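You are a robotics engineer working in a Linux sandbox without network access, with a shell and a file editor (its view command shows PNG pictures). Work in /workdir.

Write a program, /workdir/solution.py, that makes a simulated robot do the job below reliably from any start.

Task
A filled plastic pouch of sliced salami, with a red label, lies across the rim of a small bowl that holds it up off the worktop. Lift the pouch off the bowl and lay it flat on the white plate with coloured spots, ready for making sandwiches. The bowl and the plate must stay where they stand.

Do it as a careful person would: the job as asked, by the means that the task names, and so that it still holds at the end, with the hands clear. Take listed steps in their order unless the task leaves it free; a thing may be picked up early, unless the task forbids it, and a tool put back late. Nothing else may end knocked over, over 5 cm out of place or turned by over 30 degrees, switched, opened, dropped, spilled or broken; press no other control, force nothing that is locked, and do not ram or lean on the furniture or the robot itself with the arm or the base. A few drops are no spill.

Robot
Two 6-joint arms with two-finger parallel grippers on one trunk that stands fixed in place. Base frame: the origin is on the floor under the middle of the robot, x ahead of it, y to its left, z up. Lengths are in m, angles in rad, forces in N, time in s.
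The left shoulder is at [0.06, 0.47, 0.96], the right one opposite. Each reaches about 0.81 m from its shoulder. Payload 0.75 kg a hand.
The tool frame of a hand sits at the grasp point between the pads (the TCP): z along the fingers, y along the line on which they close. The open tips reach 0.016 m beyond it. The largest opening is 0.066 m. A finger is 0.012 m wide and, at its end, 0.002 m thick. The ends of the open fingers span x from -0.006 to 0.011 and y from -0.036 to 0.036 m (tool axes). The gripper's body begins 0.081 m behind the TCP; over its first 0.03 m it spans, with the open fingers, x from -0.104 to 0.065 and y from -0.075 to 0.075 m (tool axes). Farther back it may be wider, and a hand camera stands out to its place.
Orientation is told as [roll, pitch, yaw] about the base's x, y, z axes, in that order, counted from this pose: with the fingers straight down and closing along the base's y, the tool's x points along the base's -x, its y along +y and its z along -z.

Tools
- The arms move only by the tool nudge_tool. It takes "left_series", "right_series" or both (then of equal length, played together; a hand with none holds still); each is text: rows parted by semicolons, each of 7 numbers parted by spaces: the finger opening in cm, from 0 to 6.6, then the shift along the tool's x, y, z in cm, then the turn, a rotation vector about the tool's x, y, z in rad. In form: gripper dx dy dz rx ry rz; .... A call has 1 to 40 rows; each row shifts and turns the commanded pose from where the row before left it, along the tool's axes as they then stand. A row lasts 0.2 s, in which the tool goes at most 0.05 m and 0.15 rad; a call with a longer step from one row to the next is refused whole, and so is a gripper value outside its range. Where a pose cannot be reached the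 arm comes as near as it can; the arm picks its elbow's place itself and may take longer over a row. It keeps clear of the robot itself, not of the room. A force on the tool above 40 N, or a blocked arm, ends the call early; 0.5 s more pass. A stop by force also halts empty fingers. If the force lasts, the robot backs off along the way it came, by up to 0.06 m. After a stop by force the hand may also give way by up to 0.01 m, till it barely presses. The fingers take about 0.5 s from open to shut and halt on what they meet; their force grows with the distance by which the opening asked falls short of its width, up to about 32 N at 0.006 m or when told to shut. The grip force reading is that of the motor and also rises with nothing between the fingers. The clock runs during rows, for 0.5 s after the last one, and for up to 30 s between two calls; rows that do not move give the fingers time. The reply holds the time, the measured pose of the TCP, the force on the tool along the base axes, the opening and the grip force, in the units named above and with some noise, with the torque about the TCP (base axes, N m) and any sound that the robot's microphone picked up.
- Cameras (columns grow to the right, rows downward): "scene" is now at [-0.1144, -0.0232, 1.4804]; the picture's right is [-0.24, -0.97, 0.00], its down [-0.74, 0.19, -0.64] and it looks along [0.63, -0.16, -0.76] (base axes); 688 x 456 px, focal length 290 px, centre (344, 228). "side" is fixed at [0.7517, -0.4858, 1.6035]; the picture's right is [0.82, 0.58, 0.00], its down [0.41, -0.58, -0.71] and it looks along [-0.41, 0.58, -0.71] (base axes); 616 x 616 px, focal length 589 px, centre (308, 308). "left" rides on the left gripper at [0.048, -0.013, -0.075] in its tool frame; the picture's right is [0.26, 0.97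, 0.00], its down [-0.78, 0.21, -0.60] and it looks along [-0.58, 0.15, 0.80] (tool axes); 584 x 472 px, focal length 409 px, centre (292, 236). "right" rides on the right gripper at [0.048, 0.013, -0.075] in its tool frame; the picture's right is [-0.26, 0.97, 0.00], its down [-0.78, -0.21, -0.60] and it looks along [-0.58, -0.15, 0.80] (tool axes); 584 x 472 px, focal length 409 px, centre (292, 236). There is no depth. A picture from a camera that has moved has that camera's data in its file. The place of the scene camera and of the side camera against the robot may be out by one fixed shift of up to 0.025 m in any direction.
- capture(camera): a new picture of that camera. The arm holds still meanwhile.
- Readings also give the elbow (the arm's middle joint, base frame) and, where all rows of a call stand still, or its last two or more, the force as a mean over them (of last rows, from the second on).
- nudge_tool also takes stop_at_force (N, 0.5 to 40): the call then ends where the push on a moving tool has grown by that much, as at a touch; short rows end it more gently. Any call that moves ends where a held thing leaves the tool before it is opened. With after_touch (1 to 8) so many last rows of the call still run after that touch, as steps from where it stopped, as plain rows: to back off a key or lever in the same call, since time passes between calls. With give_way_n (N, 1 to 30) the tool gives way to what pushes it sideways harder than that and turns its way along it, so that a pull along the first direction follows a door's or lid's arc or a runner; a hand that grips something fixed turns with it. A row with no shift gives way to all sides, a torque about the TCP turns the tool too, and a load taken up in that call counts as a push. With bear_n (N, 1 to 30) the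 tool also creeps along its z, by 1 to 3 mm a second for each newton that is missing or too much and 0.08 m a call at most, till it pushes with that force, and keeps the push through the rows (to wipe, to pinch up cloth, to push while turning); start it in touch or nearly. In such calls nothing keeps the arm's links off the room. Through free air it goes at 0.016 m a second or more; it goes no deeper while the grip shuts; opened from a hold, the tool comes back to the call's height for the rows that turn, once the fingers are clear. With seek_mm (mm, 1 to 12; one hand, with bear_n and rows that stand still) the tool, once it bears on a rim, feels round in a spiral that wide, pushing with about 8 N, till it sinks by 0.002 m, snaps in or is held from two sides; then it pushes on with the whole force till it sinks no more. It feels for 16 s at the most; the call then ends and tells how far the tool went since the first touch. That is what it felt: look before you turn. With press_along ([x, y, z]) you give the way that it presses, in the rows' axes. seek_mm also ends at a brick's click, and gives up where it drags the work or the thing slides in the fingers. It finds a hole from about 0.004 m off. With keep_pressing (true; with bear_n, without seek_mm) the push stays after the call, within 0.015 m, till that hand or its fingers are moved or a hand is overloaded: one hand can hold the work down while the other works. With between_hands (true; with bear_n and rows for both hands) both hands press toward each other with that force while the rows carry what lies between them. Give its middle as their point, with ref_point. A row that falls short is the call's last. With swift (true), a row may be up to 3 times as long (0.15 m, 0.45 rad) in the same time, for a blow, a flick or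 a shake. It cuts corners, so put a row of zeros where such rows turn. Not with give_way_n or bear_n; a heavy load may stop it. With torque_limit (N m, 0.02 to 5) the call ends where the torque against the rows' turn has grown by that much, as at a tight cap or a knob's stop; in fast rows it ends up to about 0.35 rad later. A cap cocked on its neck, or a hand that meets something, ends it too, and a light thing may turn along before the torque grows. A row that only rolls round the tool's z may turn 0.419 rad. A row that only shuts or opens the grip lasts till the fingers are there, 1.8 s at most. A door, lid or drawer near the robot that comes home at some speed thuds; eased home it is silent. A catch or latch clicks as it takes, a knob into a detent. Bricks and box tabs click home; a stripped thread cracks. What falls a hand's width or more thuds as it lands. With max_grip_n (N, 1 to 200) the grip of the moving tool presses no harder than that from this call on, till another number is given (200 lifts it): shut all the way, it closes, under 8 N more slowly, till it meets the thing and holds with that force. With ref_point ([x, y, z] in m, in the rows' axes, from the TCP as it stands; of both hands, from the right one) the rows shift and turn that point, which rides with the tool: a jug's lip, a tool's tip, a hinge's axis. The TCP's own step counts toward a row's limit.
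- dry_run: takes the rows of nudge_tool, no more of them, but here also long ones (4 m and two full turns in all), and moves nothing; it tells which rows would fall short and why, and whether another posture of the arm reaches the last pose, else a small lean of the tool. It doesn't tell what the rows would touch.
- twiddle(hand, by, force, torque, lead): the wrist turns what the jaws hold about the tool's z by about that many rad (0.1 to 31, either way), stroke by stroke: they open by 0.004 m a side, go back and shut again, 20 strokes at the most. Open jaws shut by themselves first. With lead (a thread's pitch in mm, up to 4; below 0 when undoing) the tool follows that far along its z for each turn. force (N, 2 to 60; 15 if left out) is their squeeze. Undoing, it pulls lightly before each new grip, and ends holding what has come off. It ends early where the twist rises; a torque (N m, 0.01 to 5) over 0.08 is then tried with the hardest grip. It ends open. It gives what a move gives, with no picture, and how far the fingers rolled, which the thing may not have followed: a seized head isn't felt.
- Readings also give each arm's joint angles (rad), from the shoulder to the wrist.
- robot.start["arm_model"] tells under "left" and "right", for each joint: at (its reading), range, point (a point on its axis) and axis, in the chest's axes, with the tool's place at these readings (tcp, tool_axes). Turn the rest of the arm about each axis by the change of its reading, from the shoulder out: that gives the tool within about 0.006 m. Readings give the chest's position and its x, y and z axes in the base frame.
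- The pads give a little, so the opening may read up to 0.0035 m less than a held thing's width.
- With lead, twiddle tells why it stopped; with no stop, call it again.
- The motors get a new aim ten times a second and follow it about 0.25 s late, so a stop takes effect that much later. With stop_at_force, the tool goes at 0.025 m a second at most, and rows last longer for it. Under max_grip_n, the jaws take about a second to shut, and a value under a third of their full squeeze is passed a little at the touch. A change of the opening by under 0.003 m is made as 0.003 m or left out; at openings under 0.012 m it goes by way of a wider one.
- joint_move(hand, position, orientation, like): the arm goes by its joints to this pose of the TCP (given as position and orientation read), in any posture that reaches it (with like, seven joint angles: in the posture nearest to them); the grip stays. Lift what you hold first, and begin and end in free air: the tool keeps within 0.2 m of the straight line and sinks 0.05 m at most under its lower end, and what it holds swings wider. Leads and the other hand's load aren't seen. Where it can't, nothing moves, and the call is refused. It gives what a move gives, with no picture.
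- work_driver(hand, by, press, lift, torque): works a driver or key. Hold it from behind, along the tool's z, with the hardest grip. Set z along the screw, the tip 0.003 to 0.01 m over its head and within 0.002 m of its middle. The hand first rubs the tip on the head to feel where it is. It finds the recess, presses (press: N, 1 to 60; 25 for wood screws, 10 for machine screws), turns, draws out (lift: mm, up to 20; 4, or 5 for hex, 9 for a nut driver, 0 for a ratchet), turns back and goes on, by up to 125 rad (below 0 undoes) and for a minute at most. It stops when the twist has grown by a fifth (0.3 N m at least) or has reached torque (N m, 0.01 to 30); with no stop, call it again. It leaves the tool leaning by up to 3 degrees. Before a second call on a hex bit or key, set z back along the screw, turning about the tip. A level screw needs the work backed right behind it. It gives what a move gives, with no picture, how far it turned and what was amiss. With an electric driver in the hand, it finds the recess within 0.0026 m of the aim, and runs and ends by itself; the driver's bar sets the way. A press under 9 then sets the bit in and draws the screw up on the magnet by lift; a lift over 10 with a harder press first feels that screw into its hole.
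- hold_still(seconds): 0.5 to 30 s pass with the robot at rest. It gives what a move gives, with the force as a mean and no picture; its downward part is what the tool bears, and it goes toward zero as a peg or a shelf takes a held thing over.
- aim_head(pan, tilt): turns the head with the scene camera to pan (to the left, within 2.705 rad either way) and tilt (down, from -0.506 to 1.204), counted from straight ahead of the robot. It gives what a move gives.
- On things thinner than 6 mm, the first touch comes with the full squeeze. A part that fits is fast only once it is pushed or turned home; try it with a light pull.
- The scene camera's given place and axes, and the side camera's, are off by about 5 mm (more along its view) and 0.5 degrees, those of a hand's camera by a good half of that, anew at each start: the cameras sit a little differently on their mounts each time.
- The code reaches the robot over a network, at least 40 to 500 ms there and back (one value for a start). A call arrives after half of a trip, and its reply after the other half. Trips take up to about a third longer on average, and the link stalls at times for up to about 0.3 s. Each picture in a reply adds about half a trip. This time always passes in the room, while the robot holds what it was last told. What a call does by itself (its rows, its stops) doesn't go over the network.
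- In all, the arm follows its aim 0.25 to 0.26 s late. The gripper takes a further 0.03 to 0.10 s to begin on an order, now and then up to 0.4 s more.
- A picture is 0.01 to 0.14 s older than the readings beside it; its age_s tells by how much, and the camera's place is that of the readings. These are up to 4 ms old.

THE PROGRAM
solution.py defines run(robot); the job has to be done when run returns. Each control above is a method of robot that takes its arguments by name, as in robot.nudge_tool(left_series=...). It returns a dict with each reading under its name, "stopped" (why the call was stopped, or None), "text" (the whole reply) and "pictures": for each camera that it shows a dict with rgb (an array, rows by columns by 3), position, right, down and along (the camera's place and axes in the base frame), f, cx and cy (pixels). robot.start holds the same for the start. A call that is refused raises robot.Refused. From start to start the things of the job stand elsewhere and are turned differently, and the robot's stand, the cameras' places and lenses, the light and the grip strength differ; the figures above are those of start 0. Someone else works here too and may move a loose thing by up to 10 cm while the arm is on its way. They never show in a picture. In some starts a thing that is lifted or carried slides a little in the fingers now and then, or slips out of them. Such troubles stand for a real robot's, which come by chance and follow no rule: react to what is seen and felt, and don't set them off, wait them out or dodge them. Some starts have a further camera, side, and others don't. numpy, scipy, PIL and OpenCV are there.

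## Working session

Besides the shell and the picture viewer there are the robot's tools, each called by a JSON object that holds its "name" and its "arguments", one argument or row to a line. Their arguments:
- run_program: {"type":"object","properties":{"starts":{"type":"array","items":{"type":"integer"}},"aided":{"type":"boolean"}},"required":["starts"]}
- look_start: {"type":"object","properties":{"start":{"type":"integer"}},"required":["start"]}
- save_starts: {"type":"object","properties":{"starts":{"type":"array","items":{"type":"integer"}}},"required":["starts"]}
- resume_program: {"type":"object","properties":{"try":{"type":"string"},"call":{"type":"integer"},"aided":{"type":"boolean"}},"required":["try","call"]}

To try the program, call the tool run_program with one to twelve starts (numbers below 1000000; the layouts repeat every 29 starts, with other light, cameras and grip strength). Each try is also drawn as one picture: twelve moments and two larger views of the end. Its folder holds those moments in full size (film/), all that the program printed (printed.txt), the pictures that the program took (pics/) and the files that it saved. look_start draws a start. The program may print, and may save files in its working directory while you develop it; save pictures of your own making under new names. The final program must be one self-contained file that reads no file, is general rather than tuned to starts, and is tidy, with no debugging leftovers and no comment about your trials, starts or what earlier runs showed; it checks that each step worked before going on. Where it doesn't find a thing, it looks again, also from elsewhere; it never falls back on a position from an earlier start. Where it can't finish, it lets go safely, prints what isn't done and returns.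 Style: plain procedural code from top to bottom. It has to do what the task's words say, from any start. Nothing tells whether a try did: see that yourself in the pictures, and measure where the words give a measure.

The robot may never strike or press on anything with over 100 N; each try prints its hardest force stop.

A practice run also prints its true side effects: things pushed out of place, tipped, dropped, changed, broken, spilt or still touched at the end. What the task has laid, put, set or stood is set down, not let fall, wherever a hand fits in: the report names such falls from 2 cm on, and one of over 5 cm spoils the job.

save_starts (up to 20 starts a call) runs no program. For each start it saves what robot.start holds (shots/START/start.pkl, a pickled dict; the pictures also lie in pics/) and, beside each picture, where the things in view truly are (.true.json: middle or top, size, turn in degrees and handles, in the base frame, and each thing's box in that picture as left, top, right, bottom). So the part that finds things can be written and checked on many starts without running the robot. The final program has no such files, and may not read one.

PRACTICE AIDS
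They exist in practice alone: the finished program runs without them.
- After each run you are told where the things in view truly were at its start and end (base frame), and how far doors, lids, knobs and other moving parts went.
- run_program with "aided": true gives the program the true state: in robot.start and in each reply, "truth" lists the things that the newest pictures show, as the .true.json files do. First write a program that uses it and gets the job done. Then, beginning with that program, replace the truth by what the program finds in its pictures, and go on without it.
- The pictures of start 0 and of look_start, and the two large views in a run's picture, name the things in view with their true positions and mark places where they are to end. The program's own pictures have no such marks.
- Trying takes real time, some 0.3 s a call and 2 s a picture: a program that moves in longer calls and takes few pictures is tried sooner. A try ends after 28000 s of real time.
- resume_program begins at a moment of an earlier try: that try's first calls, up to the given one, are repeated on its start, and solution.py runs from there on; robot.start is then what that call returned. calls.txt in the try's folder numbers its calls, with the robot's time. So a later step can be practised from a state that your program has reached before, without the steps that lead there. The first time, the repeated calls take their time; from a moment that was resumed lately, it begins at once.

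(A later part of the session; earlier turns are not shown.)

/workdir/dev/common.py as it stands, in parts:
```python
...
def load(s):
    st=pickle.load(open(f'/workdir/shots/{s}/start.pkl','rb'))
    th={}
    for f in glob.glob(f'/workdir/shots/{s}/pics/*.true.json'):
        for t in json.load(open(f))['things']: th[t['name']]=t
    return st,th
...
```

{"name": "run_program", "arguments": {
  "starts": [20,21,22,23,24,25,26,27,28,777777]
}}

```text
start 20: the program ran to its end; ended at 57 s after 31 calls; force stops 0; side effects: none; picture: runs/022_start20/film.png
truly, at the start (base frame, m): sliced meat pack middle [0.4, 0.13, 0.967], turned 0.0 degrees; spotted plate middle [0.484, -0.155, 0.899], turned -141.0 degrees; sandwich pack cover middle [0.606, 0.735, 0.939], turned -96.0 degrees; cereal bowl middle [0.4, 0.13, 0.924], turned -90.0 degrees; sandwich pack cover middle [0.601, 0.624, 0.939], turned -82.0 degrees; ham sandwich middle [0.61, 0.735, 0.916]; cheese sandwich middle [0.604, 0.625, 0.915]; mug middle [0.57, 0.865, 0.937], turned -140.0 degrees; sandwich pack middle [0.61, 0.735, 0.894], turned -96.0 degrees; sandwich pack middle [0.605, 0.625, 0.894], turned -82.0 degrees; top drawer middle [0.447, 0.78, 0.643], slid to 0.0 (shut 0.0, open 0.38); lid middle [0.75, 0.83, 1.1], turned -90.0 degrees; still water bottle middle [0.75, 0.83, 0.996], turned -90.0 degrees; side plate middle [0.65, 0.45, 0.9], turned -90.0 degrees
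truly, at the end (base frame, m): sliced meat pack middle [0.499, -0.168, 0.915], turned -36.0 degrees; spotted plate middle [0.484, -0.155, 0.899], turned -141.0 degrees; sandwich pack cover middle [0.606, 0.735, 0.939], turned -96.0 degrees; sandwich pack cover middle [0.601, 0.624, 0.939], turned -82.0 degrees; ham sandwich middle [0.61, 0.735, 0.916]; cheese sandwich middle [0.604, 0.625, 0.915]; mug middle [0.57, 0.865, 0.937], turned -140.0 degrees; sandwich pack middle [0.61, 0.735, 0.894], turned -96.0 degrees; sandwich pack middle [0.605, 0.625, 0.894], turned -82.0 degrees; cereal bowl middle [0.4, 0.13, 0.924], turned -90.0 degrees; toaster browning dial middle [0.582, 1.04, 0.928], turned to 100.0 degrees (shut 0.0, open 250.0); top drawer middle [0.447, 0.78, 0.643], slid to 0.0 (shut 0.0, open 0.38); lid middle [0.75, 0.83, 1.1], turned -90.0 degrees; still water bottle middle [0.75, 0.83, 0.996], turned -90.0 degrees; side plate middle [0.65, 0.45, 0.9], turned -90.0 degrees
truly, parts that move: top drawer slides from 0 (shut) to 380 (open) mm: 0 at the start, 0 to 0 on the way, 0 at the end; toaster browning dial turns from 0 (shut) to 250 (open) degrees: 100 at the start, 100 to 100 on the way, 100 at the end
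Done: the pouch lies flat on the spotted plate.

start 21: the program ran to its end; ended at 60 s after 35 calls; force stops 0; side effects: none; picture: runs/022_start21/film.png
truly, at the start (base frame, m): sliced meat pack middle [0.5, 0.03, 0.967], turned 0.0 degrees; spotted plate middle [0.503, -0.243, 0.899], turned 129.0 degrees; cereal bowl middle [0.5, 0.03, 0.924], turned -90.0 degrees
truly, at the end (base frame, m): sliced meat pack middle [0.516, -0.257, 0.915], turned -45.0 degrees; spotted plate middle [0.503, -0.243, 0.899], turned 129.0 degrees; cereal bowl middle [0.5, 0.03, 0.924], turned -90.0 degrees; sandwich pack cover middle [0.706, 0.635, 0.939], turned -96.0 degrees; sandwich pack cover middle [0.701, 0.524, 0.939], turned -82.0 degrees; mug middle [0.67, 0.765, 0.937], turned -140.0 degrees; ham sandwich middle [0.71, 0.635, 0.916]; cheese sandwich middle [0.704, 0.525, 0.915]; sandwich pack middle [0.71, 0.635, 0.894], turned -96.0 degrees; sandwich pack middle [0.705, 0.525, 0.894], turned -82.0 degrees
Done: the pouch lies flat on the spotted plate.

start 22: the program ran to its end; ended at 54 s after 31 calls; force stops 0; side effects: none; picture: runs/022_start22/film.png
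truly, at the start (base frame, m): sliced meat pack middle [0.5, 0.08, 0.967], turned 0.0 degrees; spotted plate middle [0.474, -0.286, 0.899], turned -149.0 degrees; sandwich pack cover middle [0.706, 0.685, 0.939], turned -96.0 degrees; sandwich pack cover middle [0.701, 0.574, 0.939], turned -82.0 degrees; ham sandwich middle [0.71, 0.685, 0.916]; mug middle [0.67, 0.815, 0.937], turned -140.0 degrees; cheese sandwich middle [0.704, 0.575, 0.915]; cereal bowl middle [0.5, 0.08, 0.924], turned -90.0 degrees; sandwich pack middle [0.71, 0.685, 0.894], turned -96.0 degrees; sandwich pack middle [0.705, 0.575, 0.894], turned -82.0 degrees
truly, at the end (base frame, m): sliced meat pack middle [0.485, -0.299, 0.915], turned -52.0 degrees; spotted plate middle [0.474, -0.286, 0.899], turned -149.0 degrees; sandwich pack cover middle [0.706, 0.685, 0.939], turned -96.0 degrees; sandwich pack cover middle [0.701, 0.574, 0.939], turned -82.0 degrees; ham sandwich middle [0.71, 0.685, 0.916]; mug middle [0.67, 0.815, 0.937], turned -140.0 degrees; cheese sandwich middle [0.704, 0.575, 0.915]; sandwich pack middle [0.71, 0.685, 0.894], turned -96.0 degrees; sandwich pack middle [0.705, 0.575, 0.894], turned -82.0 degrees; cereal bowl middle [0.5, 0.08, 0.924], turned -90.0 degrees
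Done: the pouch lies flat on the spotted plate.

start 23: the program ran to its end; ended at 51 s after 31 calls; force stops 0; side effects: none; picture: runs/022_start23/film.png
truly, at the start (base frame, m): sliced meat pack middle [0.45, 0.08, 0.967], turned 0.0 degrees; spotted plate middle [0.425, -0.349, 0.899], turned 23.0 degrees; microwave door middle [0.625, -0.602, 1.043], turned to 0.0 degrees (shut 0.0, open 98.0); sandwich pack cover middle [0.651, 0.574, 0.939], turned -82.0 degrees; sandwich pack cover middle [0.656, 0.685, 0.939], turned -96.0 degrees; cheese sandwich middle [0.655, 0.574, 0.915]; ham sandwich middle [0.66, 0.685, 0.916]; sandwich pack middle [0.655, 0.575, 0.894], turned -82.0 degrees; sandwich pack middle [0.66, 0.685, 0.894], turned -96.0 degrees; mug middle [0.62, 0.815, 0.937], turned -140.0 degrees; side plate middle [0.7, 0.4, 0.9], turned -90.0 degrees; top drawer middle [0.497, 0.73, 0.643], slid to 0.0 (shut 0.0, open 0.38); microwave stop key middle [0.611, -0.806, 0.968], slid to -0.0 (shut 0.0, open 0.002); still water bottle middle [0.8, 0.78, 0.996], turned -90.0 degrees
truly, at the end (base frame, m): sliced meat pack middle [0.436, -0.371, 0.914], turned -62.0 degrees; spotted plate middle [0.425, -0.349, 0.899], turned 23.0 degrees; sandwich pack cover middle [0.651, 0.574, 0.939], turned -82.0 degrees; sandwich pack cover middle [0.656, 0.685, 0.939], turned -96.0 degrees; cheese sandwich middle [0.655, 0.574, 0.915]; ham sandwich middle [0.66, 0.685, 0.916]; sandwich pack middle [0.655, 0.575, 0.894], turned -82.0 degrees; sandwich pack middle [0.66, 0.685, 0.894], turned -96.0 degrees; mug middle [0.62, 0.815, 0.937], turned -140.0 degrees; cereal bowl middle [0.45, 0.08, 0.924], turned -90.0 degrees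; side plate middle [0.7, 0.4, 0.9], turned -90.0 degrees; top drawer middle [0.497, 0.73, 0.643], slid to 0.0 (shut 0.0, open 0.38); lid middle [0.8, 0.78, 1.1], turned -90.0 degrees; still water bottle middle [0.8, 0.78, 0.996], turned -90.0 degrees
truly, parts that move: microwave door turns from 0 (shut) to 98 (open) degrees: 0 at the start, 0 to 0 on the way, 0 at the end; top drawer slides from 0 (shut) to 380 (open) mm: 0 at the start, 0 to 0 on the way, 0 at the end; microwave stop key slides from 0 (shut) to 2 (open) mm: -0 at the start, -0 to -0 on the way, -0 at the end
Done: the pouch lies flat on the spotted plate.

start 24: the program ran to its end; ended at 53 s after 30 calls; force stops 0; side effects: none; picture: runs/022_start24/film.png
truly, at the start (base frame, m): sliced meat pack middle [0.45, 0.08, 0.967], turned 0.0 degrees; spotted plate middle [0.518, -0.229, 0.899], turned 6.0 degrees; sandwich pack cover middle [0.656, 0.685, 0.939], turned -96.0 degrees; ham sandwich middle [0.66, 0.685, 0.916]; mug middle [0.62, 0.815, 0.937], turned -140.0 degrees; sandwich pack cover middle [0.651, 0.574, 0.939], turned -82.0 degrees; cheese sandwich middle [0.655, 0.574, 0.915]; sandwich pack middle [0.66, 0.685, 0.894], turned -96.0 degrees; sandwich pack middle [0.655, 0.575, 0.894], turned -82.0 degrees; cereal bowl middle [0.45, 0.08, 0.924], turned -90.0 degrees; top drawer middle [0.497, 0.73, 0.643], slid to 0.0 (shut 0.0, open 0.38); lid middle [0.8, 0.78, 1.1], turned -90.0 degrees
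truly, at the end (base frame, m): sliced meat pack middle [0.534, -0.245, 0.914], turned -44.0 degrees; spotted plate middle [0.518, -0.229, 0.899], turned 6.0 degrees; sandwich pack cover middle [0.656, 0.685, 0.939], turned -96.0 degrees; ham sandwich middle [0.66, 0.685, 0.916]; mug middle [0.62, 0.815, 0.937], turned -140.0 degrees; sandwich pack cover middle [0.651, 0.574, 0.939], turned -82.0 degrees; cheese sandwich middle [0.655, 0.574, 0.915]; sandwich pack middle [0.66, 0.685, 0.894], turned -96.0 degrees; sandwich pack middle [0.655, 0.575, 0.894], turned -82.0 degrees; cereal bowl middle [0.45, 0.08, 0.924], turned -90.0 degrees; toaster browning dial middle [0.632, 0.99, 0.928], turned to 100.0 degrees (shut 0.0, open 250.0); top drawer middle [0.497, 0.73, 0.643], slid to 0.0 (shut 0.0, open 0.38)
truly, parts that move: top drawer slides from 0 (shut) to 380 (open) mm: 0 at the start, 0 to 0 on the way, 0 at the end; toaster browning dial turns from 0 (shut) to 250 (open) degrees: 100 at the start, 100 to 100 on the way, 100 at the end; microwave door turns from 0 (shut) to 98 (open) degrees: 0 at the start, 0 to 0 on the way, 0 at the end
Done: the pouch lies flat on the spotted plate.

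start 25: the program ran to its end; ended at 55 s after 35 calls; force stops 0; side effects: none; picture: runs/022_start25/film.png
truly, at the start (base frame, m): sliced meat pack middle [0.4, 0.08, 0.967], turned 0.0 degrees; spotted plate middle [0.398, -0.173, 0.899], turned -108.0 degrees; cereal bowl middle [0.4, 0.08, 0.924], turned -90.0 degrees
truly, at the end (base frame, m): sliced meat pack middle [0.422, -0.189, 0.914], turned -33.0 degrees; spotted plate middle [0.398, -0.173, 0.899], turned -108.0 degrees; sandwich pack cover middle [0.601, 0.574, 0.939], turned -82.0 degrees; sandwich pack cover middle [0.606, 0.685, 0.939], turned -96.0 degrees; cheese sandwich middle [0.604, 0.575, 0.915]; ham sandwich middle [0.61, 0.685, 0.916]; sandwich pack middle [0.605, 0.575, 0.894], turned -82.0 degrees; cereal bowl middle [0.4, 0.08, 0.924], turned -90.0 degrees; sandwich pack middle [0.61, 0.685, 0.894], turned -96.0 degrees; mug middle [0.57, 0.815, 0.937], turned -140.0 degrees; side plate middle [0.65, 0.4, 0.9], turned -90.0 degrees; lid middle [0.75, 0.78, 1.1], turned -90.0 degrees; still water bottle middle [0.75, 0.78, 0.996], turned -90.0 degrees; tumbler middle [0.77, 0.66, 0.936], turned -90.0 degrees
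Done: the pouch lies flat on the spotted plate.

start 26: the program ran to its end; ended at 56 s after 34 calls; force stops 0; side effects: none; picture: runs/022_start26/film.png
truly, at the start (base frame, m): sliced meat pack middle [0.4, 0.13, 0.967], turned 0.0 degrees; spotted plate middle [0.519, -0.153, 0.899], turned 86.0 degrees; cereal bowl middle [0.4, 0.13, 0.924], turned -90.0 degrees
truly, at the end (base frame, m): sliced meat pack middle [0.538, -0.166, 0.914], turned -32.0 degrees; spotted plate middle [0.519, -0.153, 0.899], turned 86.0 degrees; sandwich pack cover middle [0.601, 0.624, 0.939], turned -82.0 degrees; cheese sandwich middle [0.605, 0.624, 0.915]; sandwich pack middle [0.605, 0.625, 0.894], turned -82.0 degrees; sandwich pack cover middle [0.606, 0.735, 0.939], turned -96.0 degrees; ham sandwich middle [0.61, 0.735, 0.916]; sandwich pack middle [0.61, 0.735, 0.894], turned -96.0 degrees; cereal bowl middle [0.4, 0.13, 0.924], turned -90.0 degrees; mug middle [0.57, 0.865, 0.937], turned -140.0 degrees; side plate middle [0.65, 0.45, 0.9], turned -90.0 degrees; lid middle [0.75, 0.83, 1.1], turned -90.0 degrees
truly, parts that move: microwave door turns from 0 (shut) to 98 (open) degrees: 0 at the start, 0 to 0 on the way, 0 at the end
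Done: the pouch lies flat on the spotted plate.

start 27: the program ran to its end; ended at 59 s after 31 calls; force stops 0; side effects: none; picture: runs/022_start27/film.png
truly, at the start (base frame, m): sliced meat pack middle [0.45, 0.08, 0.967], turned 0.0 degrees; spotted plate middle [0.467, -0.194, 0.899], turned 156.0 degrees; sandwich pack cover middle [0.656, 0.685, 0.939], turned -96.0 degrees; mug middle [0.62, 0.815, 0.937], turned -140.0 degrees; ham sandwich middle [0.66, 0.685, 0.916]; sandwich pack cover middle [0.651, 0.574, 0.939], turned -82.0 degrees; sandwich pack middle [0.66, 0.685, 0.894], turned -96.0 degrees; cheese sandwich middle [0.655, 0.574, 0.915]; sandwich pack middle [0.655, 0.575, 0.894], turned -82.0 degrees; cereal bowl middle [0.45, 0.08, 0.924], turned -90.0 degrees; toaster browning dial middle [0.632, 0.99, 0.928], turned to 100.0 degrees (shut 0.0, open 250.0); top drawer middle [0.497, 0.73, 0.643], slid to 0.0 (shut 0.0, open 0.38)
truly, at the end (base frame, m): sliced meat pack middle [0.485, -0.208, 0.914], turned -36.0 degrees; spotted plate middle [0.467, -0.194, 0.899], turned 156.0 degrees; sandwich pack cover middle [0.656, 0.685, 0.939], turned -96.0 degrees; mug middle [0.62, 0.815, 0.937], turned -140.0 degrees; ham sandwich middle [0.66, 0.685, 0.916]; sandwich pack cover middle [0.651, 0.574, 0.939], turned -82.0 degrees; sandwich pack middle [0.66, 0.685, 0.894], turned -96.0 degrees; cheese sandwich middle [0.655, 0.574, 0.915]; sandwich pack middle [0.655, 0.575, 0.894], turned -82.0 degrees; cereal bowl middle [0.45, 0.08, 0.924], turned -90.0 degrees; toaster browning dial middle [0.632, 0.99, 0.928], turned to 100.0 degrees (shut 0.0, open 250.0); top drawer middle [0.497, 0.73, 0.643],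 slid to 0.0 (shut 0.0, open 0.38)
truly, parts that move: toaster browning dial turns from 0 (shut) to 250 (open) degrees: 100 at the start, 100 to 100 on the way, 100 at the end; top drawer slides from 0 (shut) to 380 (open) mm: 0 at the start, 0 to 0 on the way, 0 at the end
Done: the pouch lies flat on the spotted plate.

start 28: the program ran to its end; ended at 51 s after 32 calls; force stops 0; side effects: none; picture: runs/022_start28/film.png
truly, at the start (base frame, m): sliced meat pack middle [0.5, 0.13, 0.967], turned 0.0 degrees; spotted plate middle [0.556, -0.192, 0.899], turned 173.0 degrees; sandwich pack cover middle [0.706, 0.735, 0.939], turned -96.0 degrees; sandwich pack cover middle [0.701, 0.624, 0.939], turned -82.0 degrees; ham sandwich middle [0.71, 0.735, 0.916]; cheese sandwich middle [0.704, 0.625, 0.915]; mug middle [0.67, 0.865, 0.937], turned -140.0 degrees; sandwich pack middle [0.71, 0.735, 0.894], turned -96.0 degrees; sandwich pack middle [0.705, 0.625, 0.894], turned -82.0 degrees; cereal bowl middle [0.5, 0.13, 0.924], turned -90.0 degrees
truly, at the end (base frame, m): sliced meat pack middle [0.522, -0.18, 0.914], turned -40.0 degrees; spotted plate middle [0.556, -0.192, 0.899], turned 173.0 degrees; sandwich pack cover middle [0.706, 0.735, 0.939], turned -96.0 degrees; sandwich pack cover middle [0.701, 0.624, 0.939], turned -82.0 degrees; ham sandwich middle [0.71, 0.735, 0.916]; cheese sandwich middle [0.704, 0.625, 0.915]; mug middle [0.67, 0.865, 0.937], turned -140.0 degrees; sandwich pack middle [0.71, 0.735, 0.894], turned -96.0 degrees; sandwich pack middle [0.705, 0.625, 0.894], turned -82.0 degrees; cereal bowl middle [0.5, 0.13, 0.924], turned -90.0 degrees
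truly, parts that move: microwave door turns from 0 (shut) to 98 (open) degrees: 0 at the start, 0 to 0 on the way, 0 at the end
Done: the pouch lies flat on the spotted plate.

start 777777: the program ran to its end; ended at 50 s after 32 calls; force stops 0; side effects: none; picture: runs/022_start777777/film.png
truly, at the start (base frame, m): sliced meat pack middle [0.4, 0.13, 0.967], turned 0.0 degrees; spotted plate middle [0.519, -0.153, 0.899], turned 86.0 degrees; sandwich pack cover middle [0.606, 0.735, 0.939], turned -96.0 degrees; sandwich pack cover middle [0.601, 0.624, 0.939], turned -82.0 degrees; cereal bowl middle [0.4, 0.13, 0.924], turned -90.0 degrees; ham sandwich middle [0.61, 0.735, 0.916]; cheese sandwich middle [0.605, 0.624, 0.915]; mug middle [0.57, 0.865, 0.937], turned -140.0 degrees; sandwich pack middle [0.61, 0.735, 0.894], turned -96.0 degrees; sandwich pack middle [0.605, 0.625, 0.894], turned -82.0 degrees; top drawer middle [0.447, 0.78, 0.643], slid to 0.0 (shut 0.0, open 0.38); side plate middle [0.65, 0.45, 0.9], turned -90.0 degrees; still water bottle middle [0.75, 0.83, 0.996], turned -90.0 degrees
truly, at the end (base frame, m): sliced meat pack middle [0.536, -0.165, 0.915], turned -33.0 degrees; spotted plate middle [0.519, -0.153, 0.899], turned 86.0 degrees; sandwich pack cover middle [0.606, 0.735, 0.939], turned -96.0 degrees; sandwich pack cover middle [0.601, 0.624, 0.939], turned -82.0 degrees; ham sandwich middle [0.61, 0.735, 0.916]; cheese sandwich middle [0.605, 0.624, 0.915]; mug middle [0.57, 0.865, 0.937], turned -140.0 degrees; sandwich pack middle [0.61, 0.735, 0.894], turned -96.0 degrees; sandwich pack middle [0.605, 0.625, 0.894], turned -82.0 degrees; cereal bowl middle [0.4, 0.13, 0.924],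 turned -90.0 degrees; toaster browning dial middle [0.582, 1.04, 0.928], turned to 100.0 degrees (shut 0.0, open 250.0); top drawer middle [0.447, 0.78, 0.643], slid to 0.0 (shut 0.0, open 0.38); lid middle [0.75, 0.83, 1.1], turned -90.0 degrees; side plate middle [0.65, 0.45, 0.9], turned -90.0 degrees; still water bottle middle [0.75, 0.83, 0.996], turned -90.0 degrees
truly, parts that move: top drawer slides from 0 (shut) to 380 (open) mm: 0 at the start, 0 to 0 on the way, 0 at the end; toaster browning dial turns from 0 (shut) to 250 (open) degrees: 100 at the start, 100 to 100 on the way, 100 at the end
Done: the pouch lies flat on the spotted plate.
```

```bash
cd /workdir; python3 - <<'E'
import glob,json,cv2,numpy as np
pl={20:(.484,-.155),21:(.503,-.243),22:(.474,-.286),23:(.425,-.349),24:(.518,-.229),25:(.398,-.173),26:(.519,-.153),27:(.467,-.194),28:(.556,-.192),777777:(.519,-.153)}
ims=[]
for s,p in pl.items():
    f=sorted(glob.glob(f'runs/022_start{s}/pics/*_scene.png'))[-1]; j=json.load(open(f[:-4]+'.json')); im=cv2.imread(f)
    if s==20: print(list(j))
    d=np.array([p[0],p[1]+.09,.91])-j['position']; z=d@j['along']
    u,v=j['f']*(d@j['right'])/z+j['cx'],j['f']*(d@j['down'])/z+j['cy']
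    c=cv2.getRectSubPix(im,(200,120),(u,v)); c=(255*(c/255.)**.75).astype(np.uint8)
    c=cv2.resize(c,None,fx=2,fy=2,interpolation=cv2.INTER_CUBIC); cv2.putText(c,str(s),(5,20),0,.7,(0,255,255),2); ims.append(c)
ims+= [ims[0]*0]*2
cv2.imwrite('view/ends.png',np.vstack([np.hstack(ims[i:i+3]) for i in range(0,12,3)]))
E
cmp solution.py runs/022_start28/solution.py && echo same; ls runs/022_start28/film; cat runs/02[12]_*/printed.txt | sort | uniq -c
```

```text
['position', 'right', 'down', 'along', 'f', 'cx', 'cy', 'age_s']
same
00_0s.png
01_5s.png
02_11s.png
03_17s.png
04_18s.png
05_24s.png
06_32s.png
07_38s.png
08_43s.png
09_50s.png
10_51s.png
11_51s.png
     20 Done: the pouch lies flat on the spotted plate.
```

View /workdir/view/ends.png

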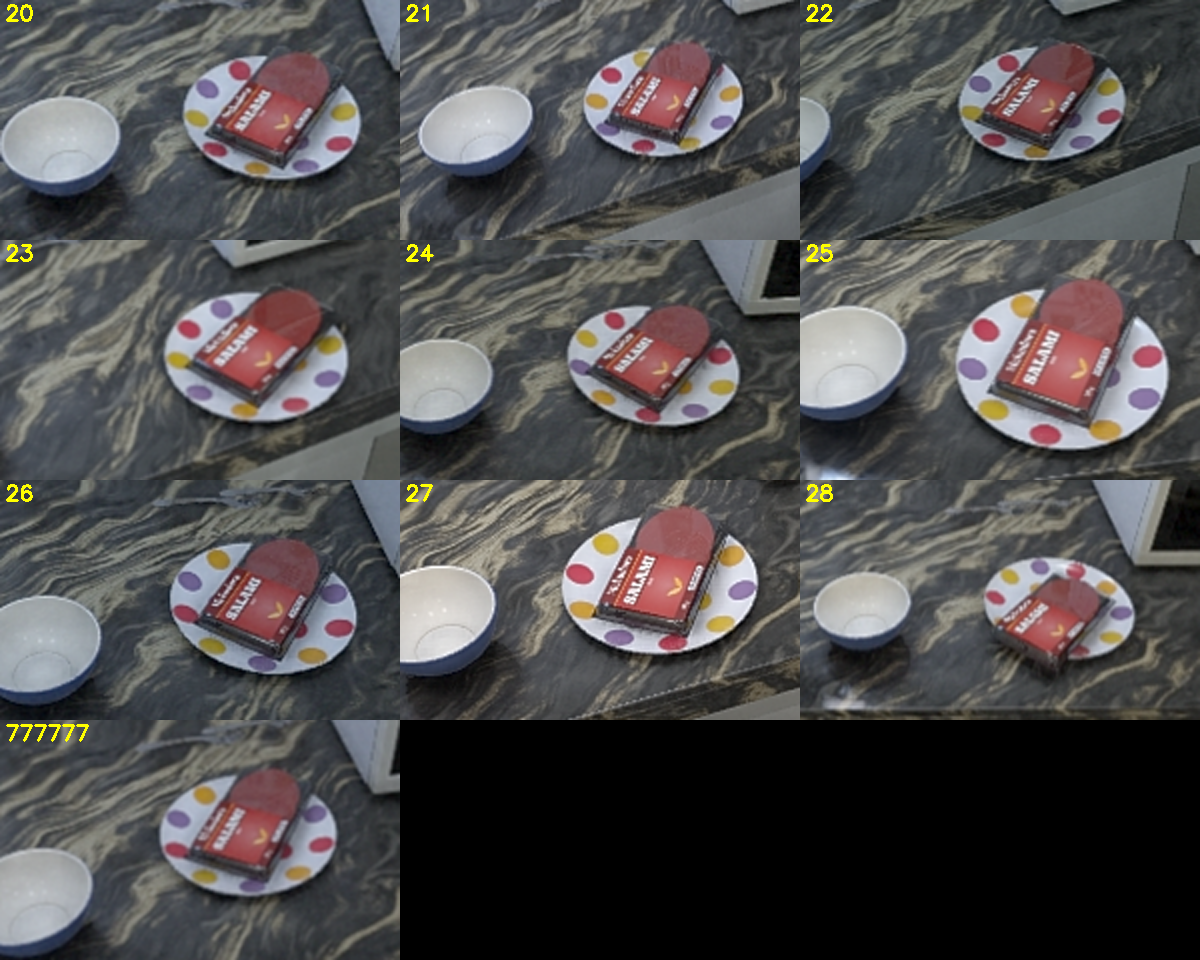

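View /workdir/runs/022_start28/film.png

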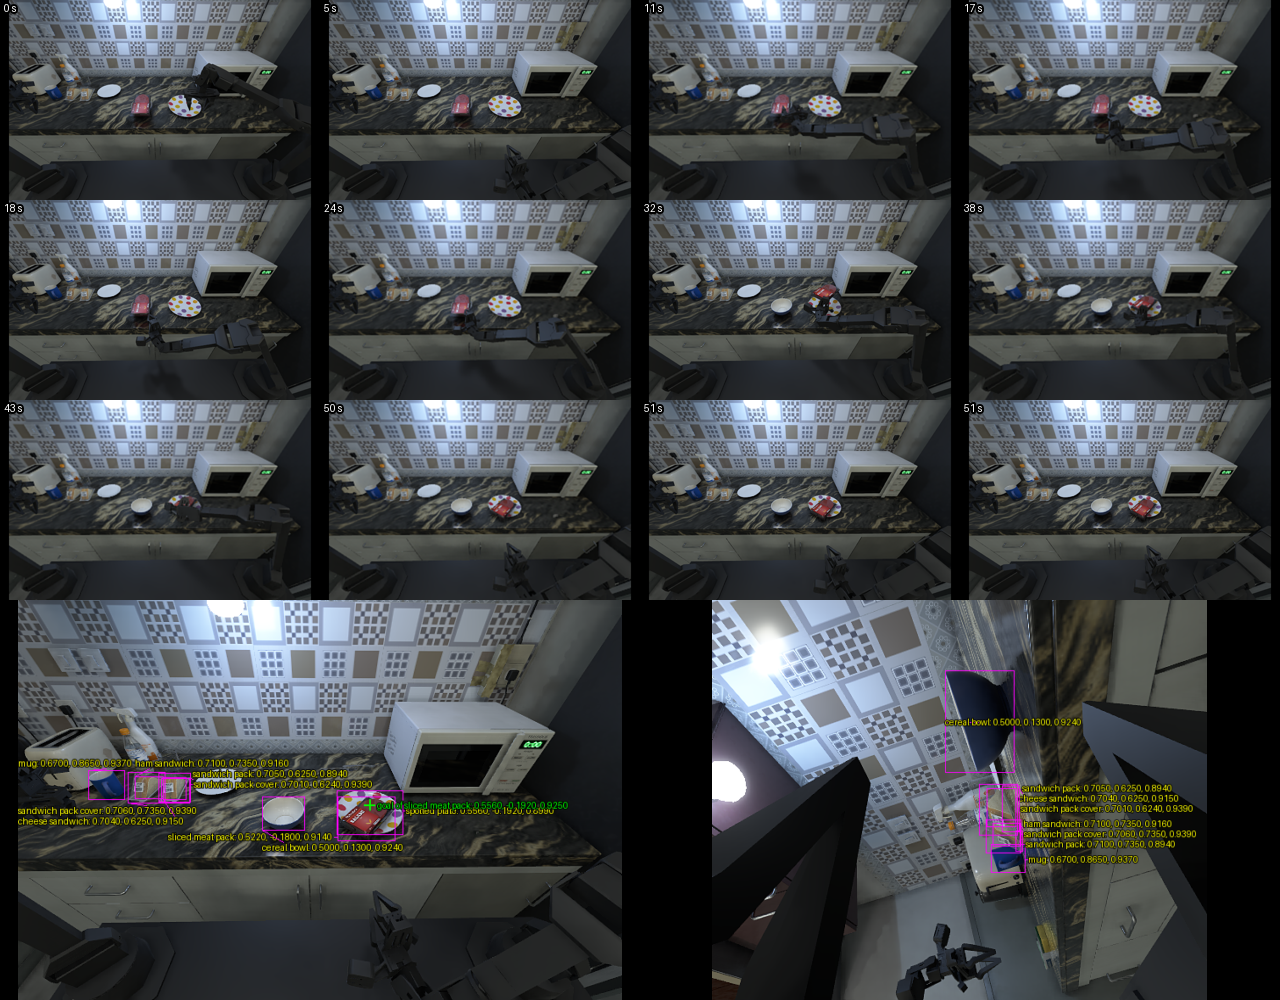

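{"name": "run_program", "arguments": {
  "starts": [57,86,115,52,54]
}}

```text
start 57: the program ran to its end; ended at 54 s after 32 calls; force stops 0; side effects: none; picture: runs/023_start57/film.png
truly, at the start (base frame, m): sliced meat pack middle [0.5, 0.13, 0.967], turned 0.0 degrees; spotted plate middle [0.556, -0.192, 0.899], turned 173.0 degrees; cereal bowl middle [0.5, 0.13, 0.924], turned -90.0 degrees; sandwich pack cover middle [0.706, 0.735, 0.939], turned -96.0 degrees; sandwich pack cover middle [0.701, 0.624, 0.939], turned -82.0 degrees; ham sandwich middle [0.71, 0.735, 0.916]; cheese sandwich middle [0.704, 0.625, 0.915]; mug middle [0.67, 0.865, 0.937], turned -140.0 degrees; sandwich pack middle [0.71, 0.735, 0.894], turned -96.0 degrees; sandwich pack middle [0.705, 0.625, 0.894], turned -82.0 degrees
truly, at the end (base frame, m): sliced meat pack middle [0.572, -0.205, 0.915], turned -39.0 degrees; spotted plate middle [0.556, -0.192, 0.899], turned 173.0 degrees; sandwich pack cover middle [0.706, 0.735, 0.939], turned -96.0 degrees; sandwich pack cover middle [0.701, 0.624, 0.939], turned -82.0 degrees; ham sandwich middle [0.71, 0.735, 0.916]; cheese sandwich middle [0.704, 0.625, 0.915]; mug middle [0.67, 0.865, 0.937], turned -140.0 degrees; sandwich pack middle [0.71, 0.735, 0.894], turned -96.0 degrees; sandwich pack middle [0.705, 0.625, 0.894], turned -82.0 degrees; cereal bowl middle [0.5, 0.13, 0.924], turned -90.0 degrees
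truly, parts that move: microwave door turns from 0 (shut) to 98 (open) degrees: 0 at the start, 0 to 0 on the way, 0 at the end
Done: the pouch lies flat on the spotted plate.

start 86: the program ran to its end; ended at 55 s after 32 calls; force stops 0; side effects: none; picture: runs/023_start86/film.png
truly, at the start (base frame, m): sliced meat pack middle [0.5, 0.13, 0.967], turned 0.0 degrees; spotted plate middle [0.556, -0.192, 0.899], turned 173.0 degrees; cereal bowl middle [0.5, 0.13, 0.924], turned -90.0 degrees; sandwich pack cover middle [0.706, 0.735, 0.939], turned -96.0 degrees; sandwich pack cover middle [0.701, 0.624, 0.939], turned -82.0 degrees; ham sandwich middle [0.71, 0.735, 0.916]; cheese sandwich middle [0.704, 0.625, 0.915]; mug middle [0.67, 0.865, 0.937], turned -140.0 degrees; sandwich pack middle [0.71, 0.735, 0.894], turned -96.0 degrees; sandwich pack middle [0.705, 0.625, 0.894], turned -82.0 degrees
truly, at the end (base frame, m): sliced meat pack middle [0.57, -0.204, 0.915], turned -39.0 degrees; spotted plate middle [0.556, -0.192, 0.899], turned 173.0 degrees; sandwich pack cover middle [0.706, 0.735, 0.939], turned -96.0 degrees; sandwich pack cover middle [0.701, 0.624, 0.939], turned -82.0 degrees; ham sandwich middle [0.71, 0.735, 0.916]; cheese sandwich middle [0.704, 0.625, 0.915]; mug middle [0.67, 0.865, 0.937], turned -140.0 degrees; sandwich pack middle [0.71, 0.735, 0.894], turned -96.0 degrees; sandwich pack middle [0.705, 0.625, 0.894], turned -82.0 degrees; cereal bowl middle [0.5, 0.13, 0.924], turned -90.0 degrees
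truly, parts that move: microwave door turns from 0 (shut) to 98 (open) degrees: 0 at the start, 0 to 0 on the way, 0 at the end
Done: the pouch lies flat on the spotted plate.

start 115: the program ran to its end; ended at 51 s after 32 calls; force stops 0; side effects: none; picture: runs/023_start115/film.png
truly, at the start (base frame, m): sliced meat pack middle [0.5, 0.13, 0.967], turned 0.0 degrees; spotted plate middle [0.556, -0.192, 0.899], turned 173.0 degrees; cereal bowl middle [0.5, 0.13, 0.924], turned -90.0 degrees; sandwich pack cover middle [0.706, 0.735, 0.939], turned -96.0 degrees; sandwich pack cover middle [0.701, 0.624, 0.939], turned -82.0 degrees; ham sandwich middle [0.71, 0.735, 0.916]; cheese sandwich middle [0.705, 0.624, 0.915]; mug middle [0.67, 0.865, 0.937], turned -140.0 degrees; sandwich pack middle [0.71, 0.735, 0.894], turned -96.0 degrees; sandwich pack middle [0.705, 0.625, 0.894], turned -82.0 degrees
truly, at the end (base frame, m): sliced meat pack middle [0.572, -0.205, 0.915], turned -39.0 degrees; spotted plate middle [0.556, -0.192, 0.899], turned 173.0 degrees; sandwich pack cover middle [0.706, 0.735, 0.939], turned -96.0 degrees; sandwich pack cover middle [0.701, 0.624, 0.939], turned -82.0 degrees; ham sandwich middle [0.71, 0.735, 0.916]; cheese sandwich middle [0.705, 0.624, 0.915]; mug middle [0.67, 0.865, 0.937], turned -140.0 degrees; sandwich pack middle [0.71, 0.735, 0.894], turned -96.0 degrees; sandwich pack middle [0.705, 0.625, 0.894], turned -82.0 degrees; cereal bowl middle [0.5, 0.13, 0.924], turned -90.0 degrees
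truly, parts that move: microwave door turns from 0 (shut) to 98 (open) degrees: 0 at the start, 0 to 0 on the way, 0 at the end
Done: the pouch lies flat on the spotted plate.

start 52: the program ran to its end; ended at 55 s after 30 calls; force stops 0; side effects: none; picture: runs/023_start52/film.png
truly, at the start (base frame, m): sliced meat pack middle [0.45, 0.08, 0.967], turned 0.0 degrees; spotted plate middle [0.425, -0.349, 0.899], turned 23.0 degrees; sandwich pack cover middle [0.651, 0.574, 0.939], turned -82.0 degrees; sandwich pack cover middle [0.656, 0.685, 0.939], turned -96.0 degrees; cheese sandwich middle [0.655, 0.574, 0.915]; ham sandwich middle [0.66, 0.685, 0.916]; sandwich pack middle [0.655, 0.575, 0.894], turned -82.0 degrees; sandwich pack middle [0.66, 0.685, 0.894], turned -96.0 degrees; mug middle [0.62, 0.815, 0.937], turned -140.0 degrees; cereal bowl middle [0.45, 0.08, 0.924], turned -90.0 degrees; side plate middle [0.7, 0.4, 0.9], turned -90.0 degrees; lid middle [0.8, 0.78, 1.1], turned -90.0 degrees; top drawer middle [0.497, 0.73, 0.643], slid to 0.0 (shut 0.0, open 0.38); still water bottle middle [0.8, 0.78, 0.996], turned -90.0 degrees
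truly, at the end (base frame, m): sliced meat pack middle [0.436, -0.366, 0.915], turned -59.0 degrees; spotted plate middle [0.425, -0.349, 0.899], turned 23.0 degrees; sandwich pack cover middle [0.651, 0.574, 0.939], turned -82.0 degrees; sandwich pack cover middle [0.656, 0.685, 0.939], turned -96.0 degrees; cheese sandwich middle [0.655, 0.574, 0.915]; ham sandwich middle [0.66, 0.685, 0.916]; sandwich pack middle [0.655, 0.575, 0.894], turned -82.0 degrees; sandwich pack middle [0.66, 0.685, 0.894], turned -96.0 degrees; mug middle [0.62, 0.815, 0.937], turned -140.0 degrees; cereal bowl middle [0.45, 0.08, 0.924], turned -90.0 degrees; side plate middle [0.7, 0.4, 0.9], turned -90.0 degrees; top drawer middle [0.497, 0.73, 0.643], slid to 0.0 (shut 0.0, open 0.38); lid middle [0.8, 0.78, 1.1], turned -90.0 degrees; still water bottle middle [0.8, 0.78, 0.996], turned -90.0 degrees
truly, parts that move: top drawer slides from 0 (shut) to 380 (open) mm: 0 at the start, 0 to 0 on the way, 0 at the end; microwave door turns from 0 (shut) to 98 (open) degrees: 0 at the start, 0 to 0 on the way, 0 at the end
Done: the pouch lies flat on the spotted plate.

start 54: the program ran to its end; ended at 61 s after 33 calls; force stops 0; side effects: none; picture: runs/023_start54/film.png
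truly, at the start (base frame, m): sliced meat pack middle [0.4, 0.08, 0.967], turned 0.0 degrees; spotted plate middle [0.398, -0.173, 0.899], turned -108.0 degrees; sandwich pack cover middle [0.606, 0.685, 0.939], turned -96.0 degrees; ham sandwich middle [0.61, 0.685, 0.916]; mug middle [0.57, 0.815, 0.937], turned -140.0 degrees; sandwich pack cover middle [0.601, 0.574, 0.939], turned -82.0 degrees; sandwich pack middle [0.61, 0.685, 0.894], turned -96.0 degrees; cheese sandwich middle [0.604, 0.575, 0.915]; sandwich pack middle [0.605, 0.575, 0.894], turned -82.0 degrees; cereal bowl middle [0.4, 0.08, 0.924], turned -90.0 degrees; lid middle [0.75, 0.78, 1.1], turned -90.0 degrees; still water bottle middle [0.75, 0.78, 0.996], turned -90.0 degrees; top drawer middle [0.447, 0.73, 0.643], slid to 0.0 (shut 0.0, open 0.38); tumbler middle [0.77, 0.66, 0.936], turned -90.0 degrees; microwave door middle [0.575, -0.602, 1.043], turned to 0.0 degrees (shut 0.0, open 98.0); side plate middle [0.65, 0.4, 0.9], turned -90.0 degrees
truly, at the end (base frame, m): sliced meat pack middle [0.42, -0.187, 0.914], turned -33.0 degrees; spotted plate middle [0.398, -0.173, 0.899], turned -108.0 degrees; sandwich pack cover middle [0.606, 0.685, 0.939], turned -96.0 degrees; ham sandwich middle [0.61, 0.685, 0.916]; mug middle [0.57, 0.815, 0.937], turned -140.0 degrees; sandwich pack cover middle [0.601, 0.574, 0.939], turned -82.0 degrees; sandwich pack middle [0.61, 0.685, 0.894], turned -96.0 degrees; cheese sandwich middle [0.604, 0.575, 0.915]; sandwich pack middle [0.605, 0.575, 0.894], turned -82.0 degrees; cereal bowl middle [0.4, 0.08, 0.924], turned -90.0 degrees; toaster browning dial middle [0.582, 0.99, 0.928], turned to 100.0 degrees (shut 0.0, open 250.0);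 lid middle [0.75, 0.78, 1.1], turned -90.0 degrees; still water bottle middle [0.75, 0.78, 0.996], turned -90.0 degrees; top drawer middle [0.447, 0.73, 0.643], slid to 0.0 (shut 0.0, open 0.38); tumbler middle [0.77, 0.66, 0.936], turned -90.0 degrees; side plate middle [0.65, 0.4, 0.9], turned -90.0 degrees
truly, parts that move: top drawer slides from 0 (shut) to 380 (open) mm: 0 at the start, 0 to 0 on the way, 0 at the end; microwave door turns from 0 (shut) to 98 (open) degrees: 0 at the start, 0 to 0 on the way, 0 at the end; toaster browning dial turns from 0 (shut) to 250 (open) degrees: 100 at the start, 100 to 100 on the way, 100 at the end
Done: the pouch lies flat on the spotted plate.
```

```bash
cd /workdir; grep -n "#" solution.py; grep -n -E "open\(|import|print" solution.py; sed -n '/^def settle/,$p' solution.py
```

```text
18:BOWL_OVER_RIM = 0.058  # height of the pouch's middle over the plate's rim while it lies on the bowl
19:LAID_OVER_RIM = 0.007  # and while it lies on the plate
20:WELL_ON_PLATE = 0.045  # farthest that it may lie from the plate's middle
35:OVERHANG = 0.015  # the far corner is laid over the rim, as it would slide down the slope inside it
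37:# Steps of the release: the hand's pitch, its opening, how far the lower fingertip is drawn back, its height over the rim.
366:    # The pouch lies level, so its apparent lean is the error in the hand's reading.
435:        # The pouch now hides most of the plate. If the rest of the rim is not in its place, look again from the bowl.
465:        grip = grip - 0.012 * way(heading_of(facing[:, 2]))  # keeps the lower finger outside the bowl's rim
7:import cv2
8:import numpy as np
9:from scipy.optimize import least_squares
10:from scipy.spatial.transform import Rotation
70:    """The pouch from above at (x, y) from its middle: label, light print, dark bands and salami."""
115:    """Refine a pouch pose on the label's print; lean is how far it may tilt from the guess."""
482:            print("Looking again, as " + trouble + ".")
553:    print("Not done: " + trouble + "." if trouble else "Done: the pouch lies flat on the spotted plate.")
def settle(job):
    """See that the pouch lies flat and well on the plate; returns what is not done, if anything.

    A pouch that sticks out is pushed in, high up at first, since a finger that meets the rim takes the plate along.
    """
    stand = job["plate"]
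    for height in (0.018, 0.013, 0.008):
        if "bowl" not in job or not WELL_ON_PLATE < np.linalg.norm(off_middle(job)) < PLATE_RADIUS:
            break
        pushed = push_to_middle(job, height)
        if not survey(job):
            return "the pouch is not to be seen on the plate"
        if not pushed:
            break
    miss = np.linalg.norm(off_middle(job))
    if miss > WELL_ON_PLATE:
        return f"the pouch lies {miss:.2f} m from the middle of the plate"
    if job["axes"][2, 2] < np.cos(0.2):
        return "the pouch does not lie flat"
    if np.linalg.norm(job["plate"] - stand) > 0.02:
        return "the plate has been pushed from its place"
    return None


def run(robot):
    job = {"robot": robot, "reading": robot.start}
    try:
        clear_left_hand(job)
        trouble = transfer(job) or settle(job)
    except robot.Refused as refusal:
        trouble = f"the robot refused a call: {refusal}"
        let_go(job)
    print("Not done: " + trouble + "." if trouble else "Done: the pouch lies flat on the spotted plate.")
```

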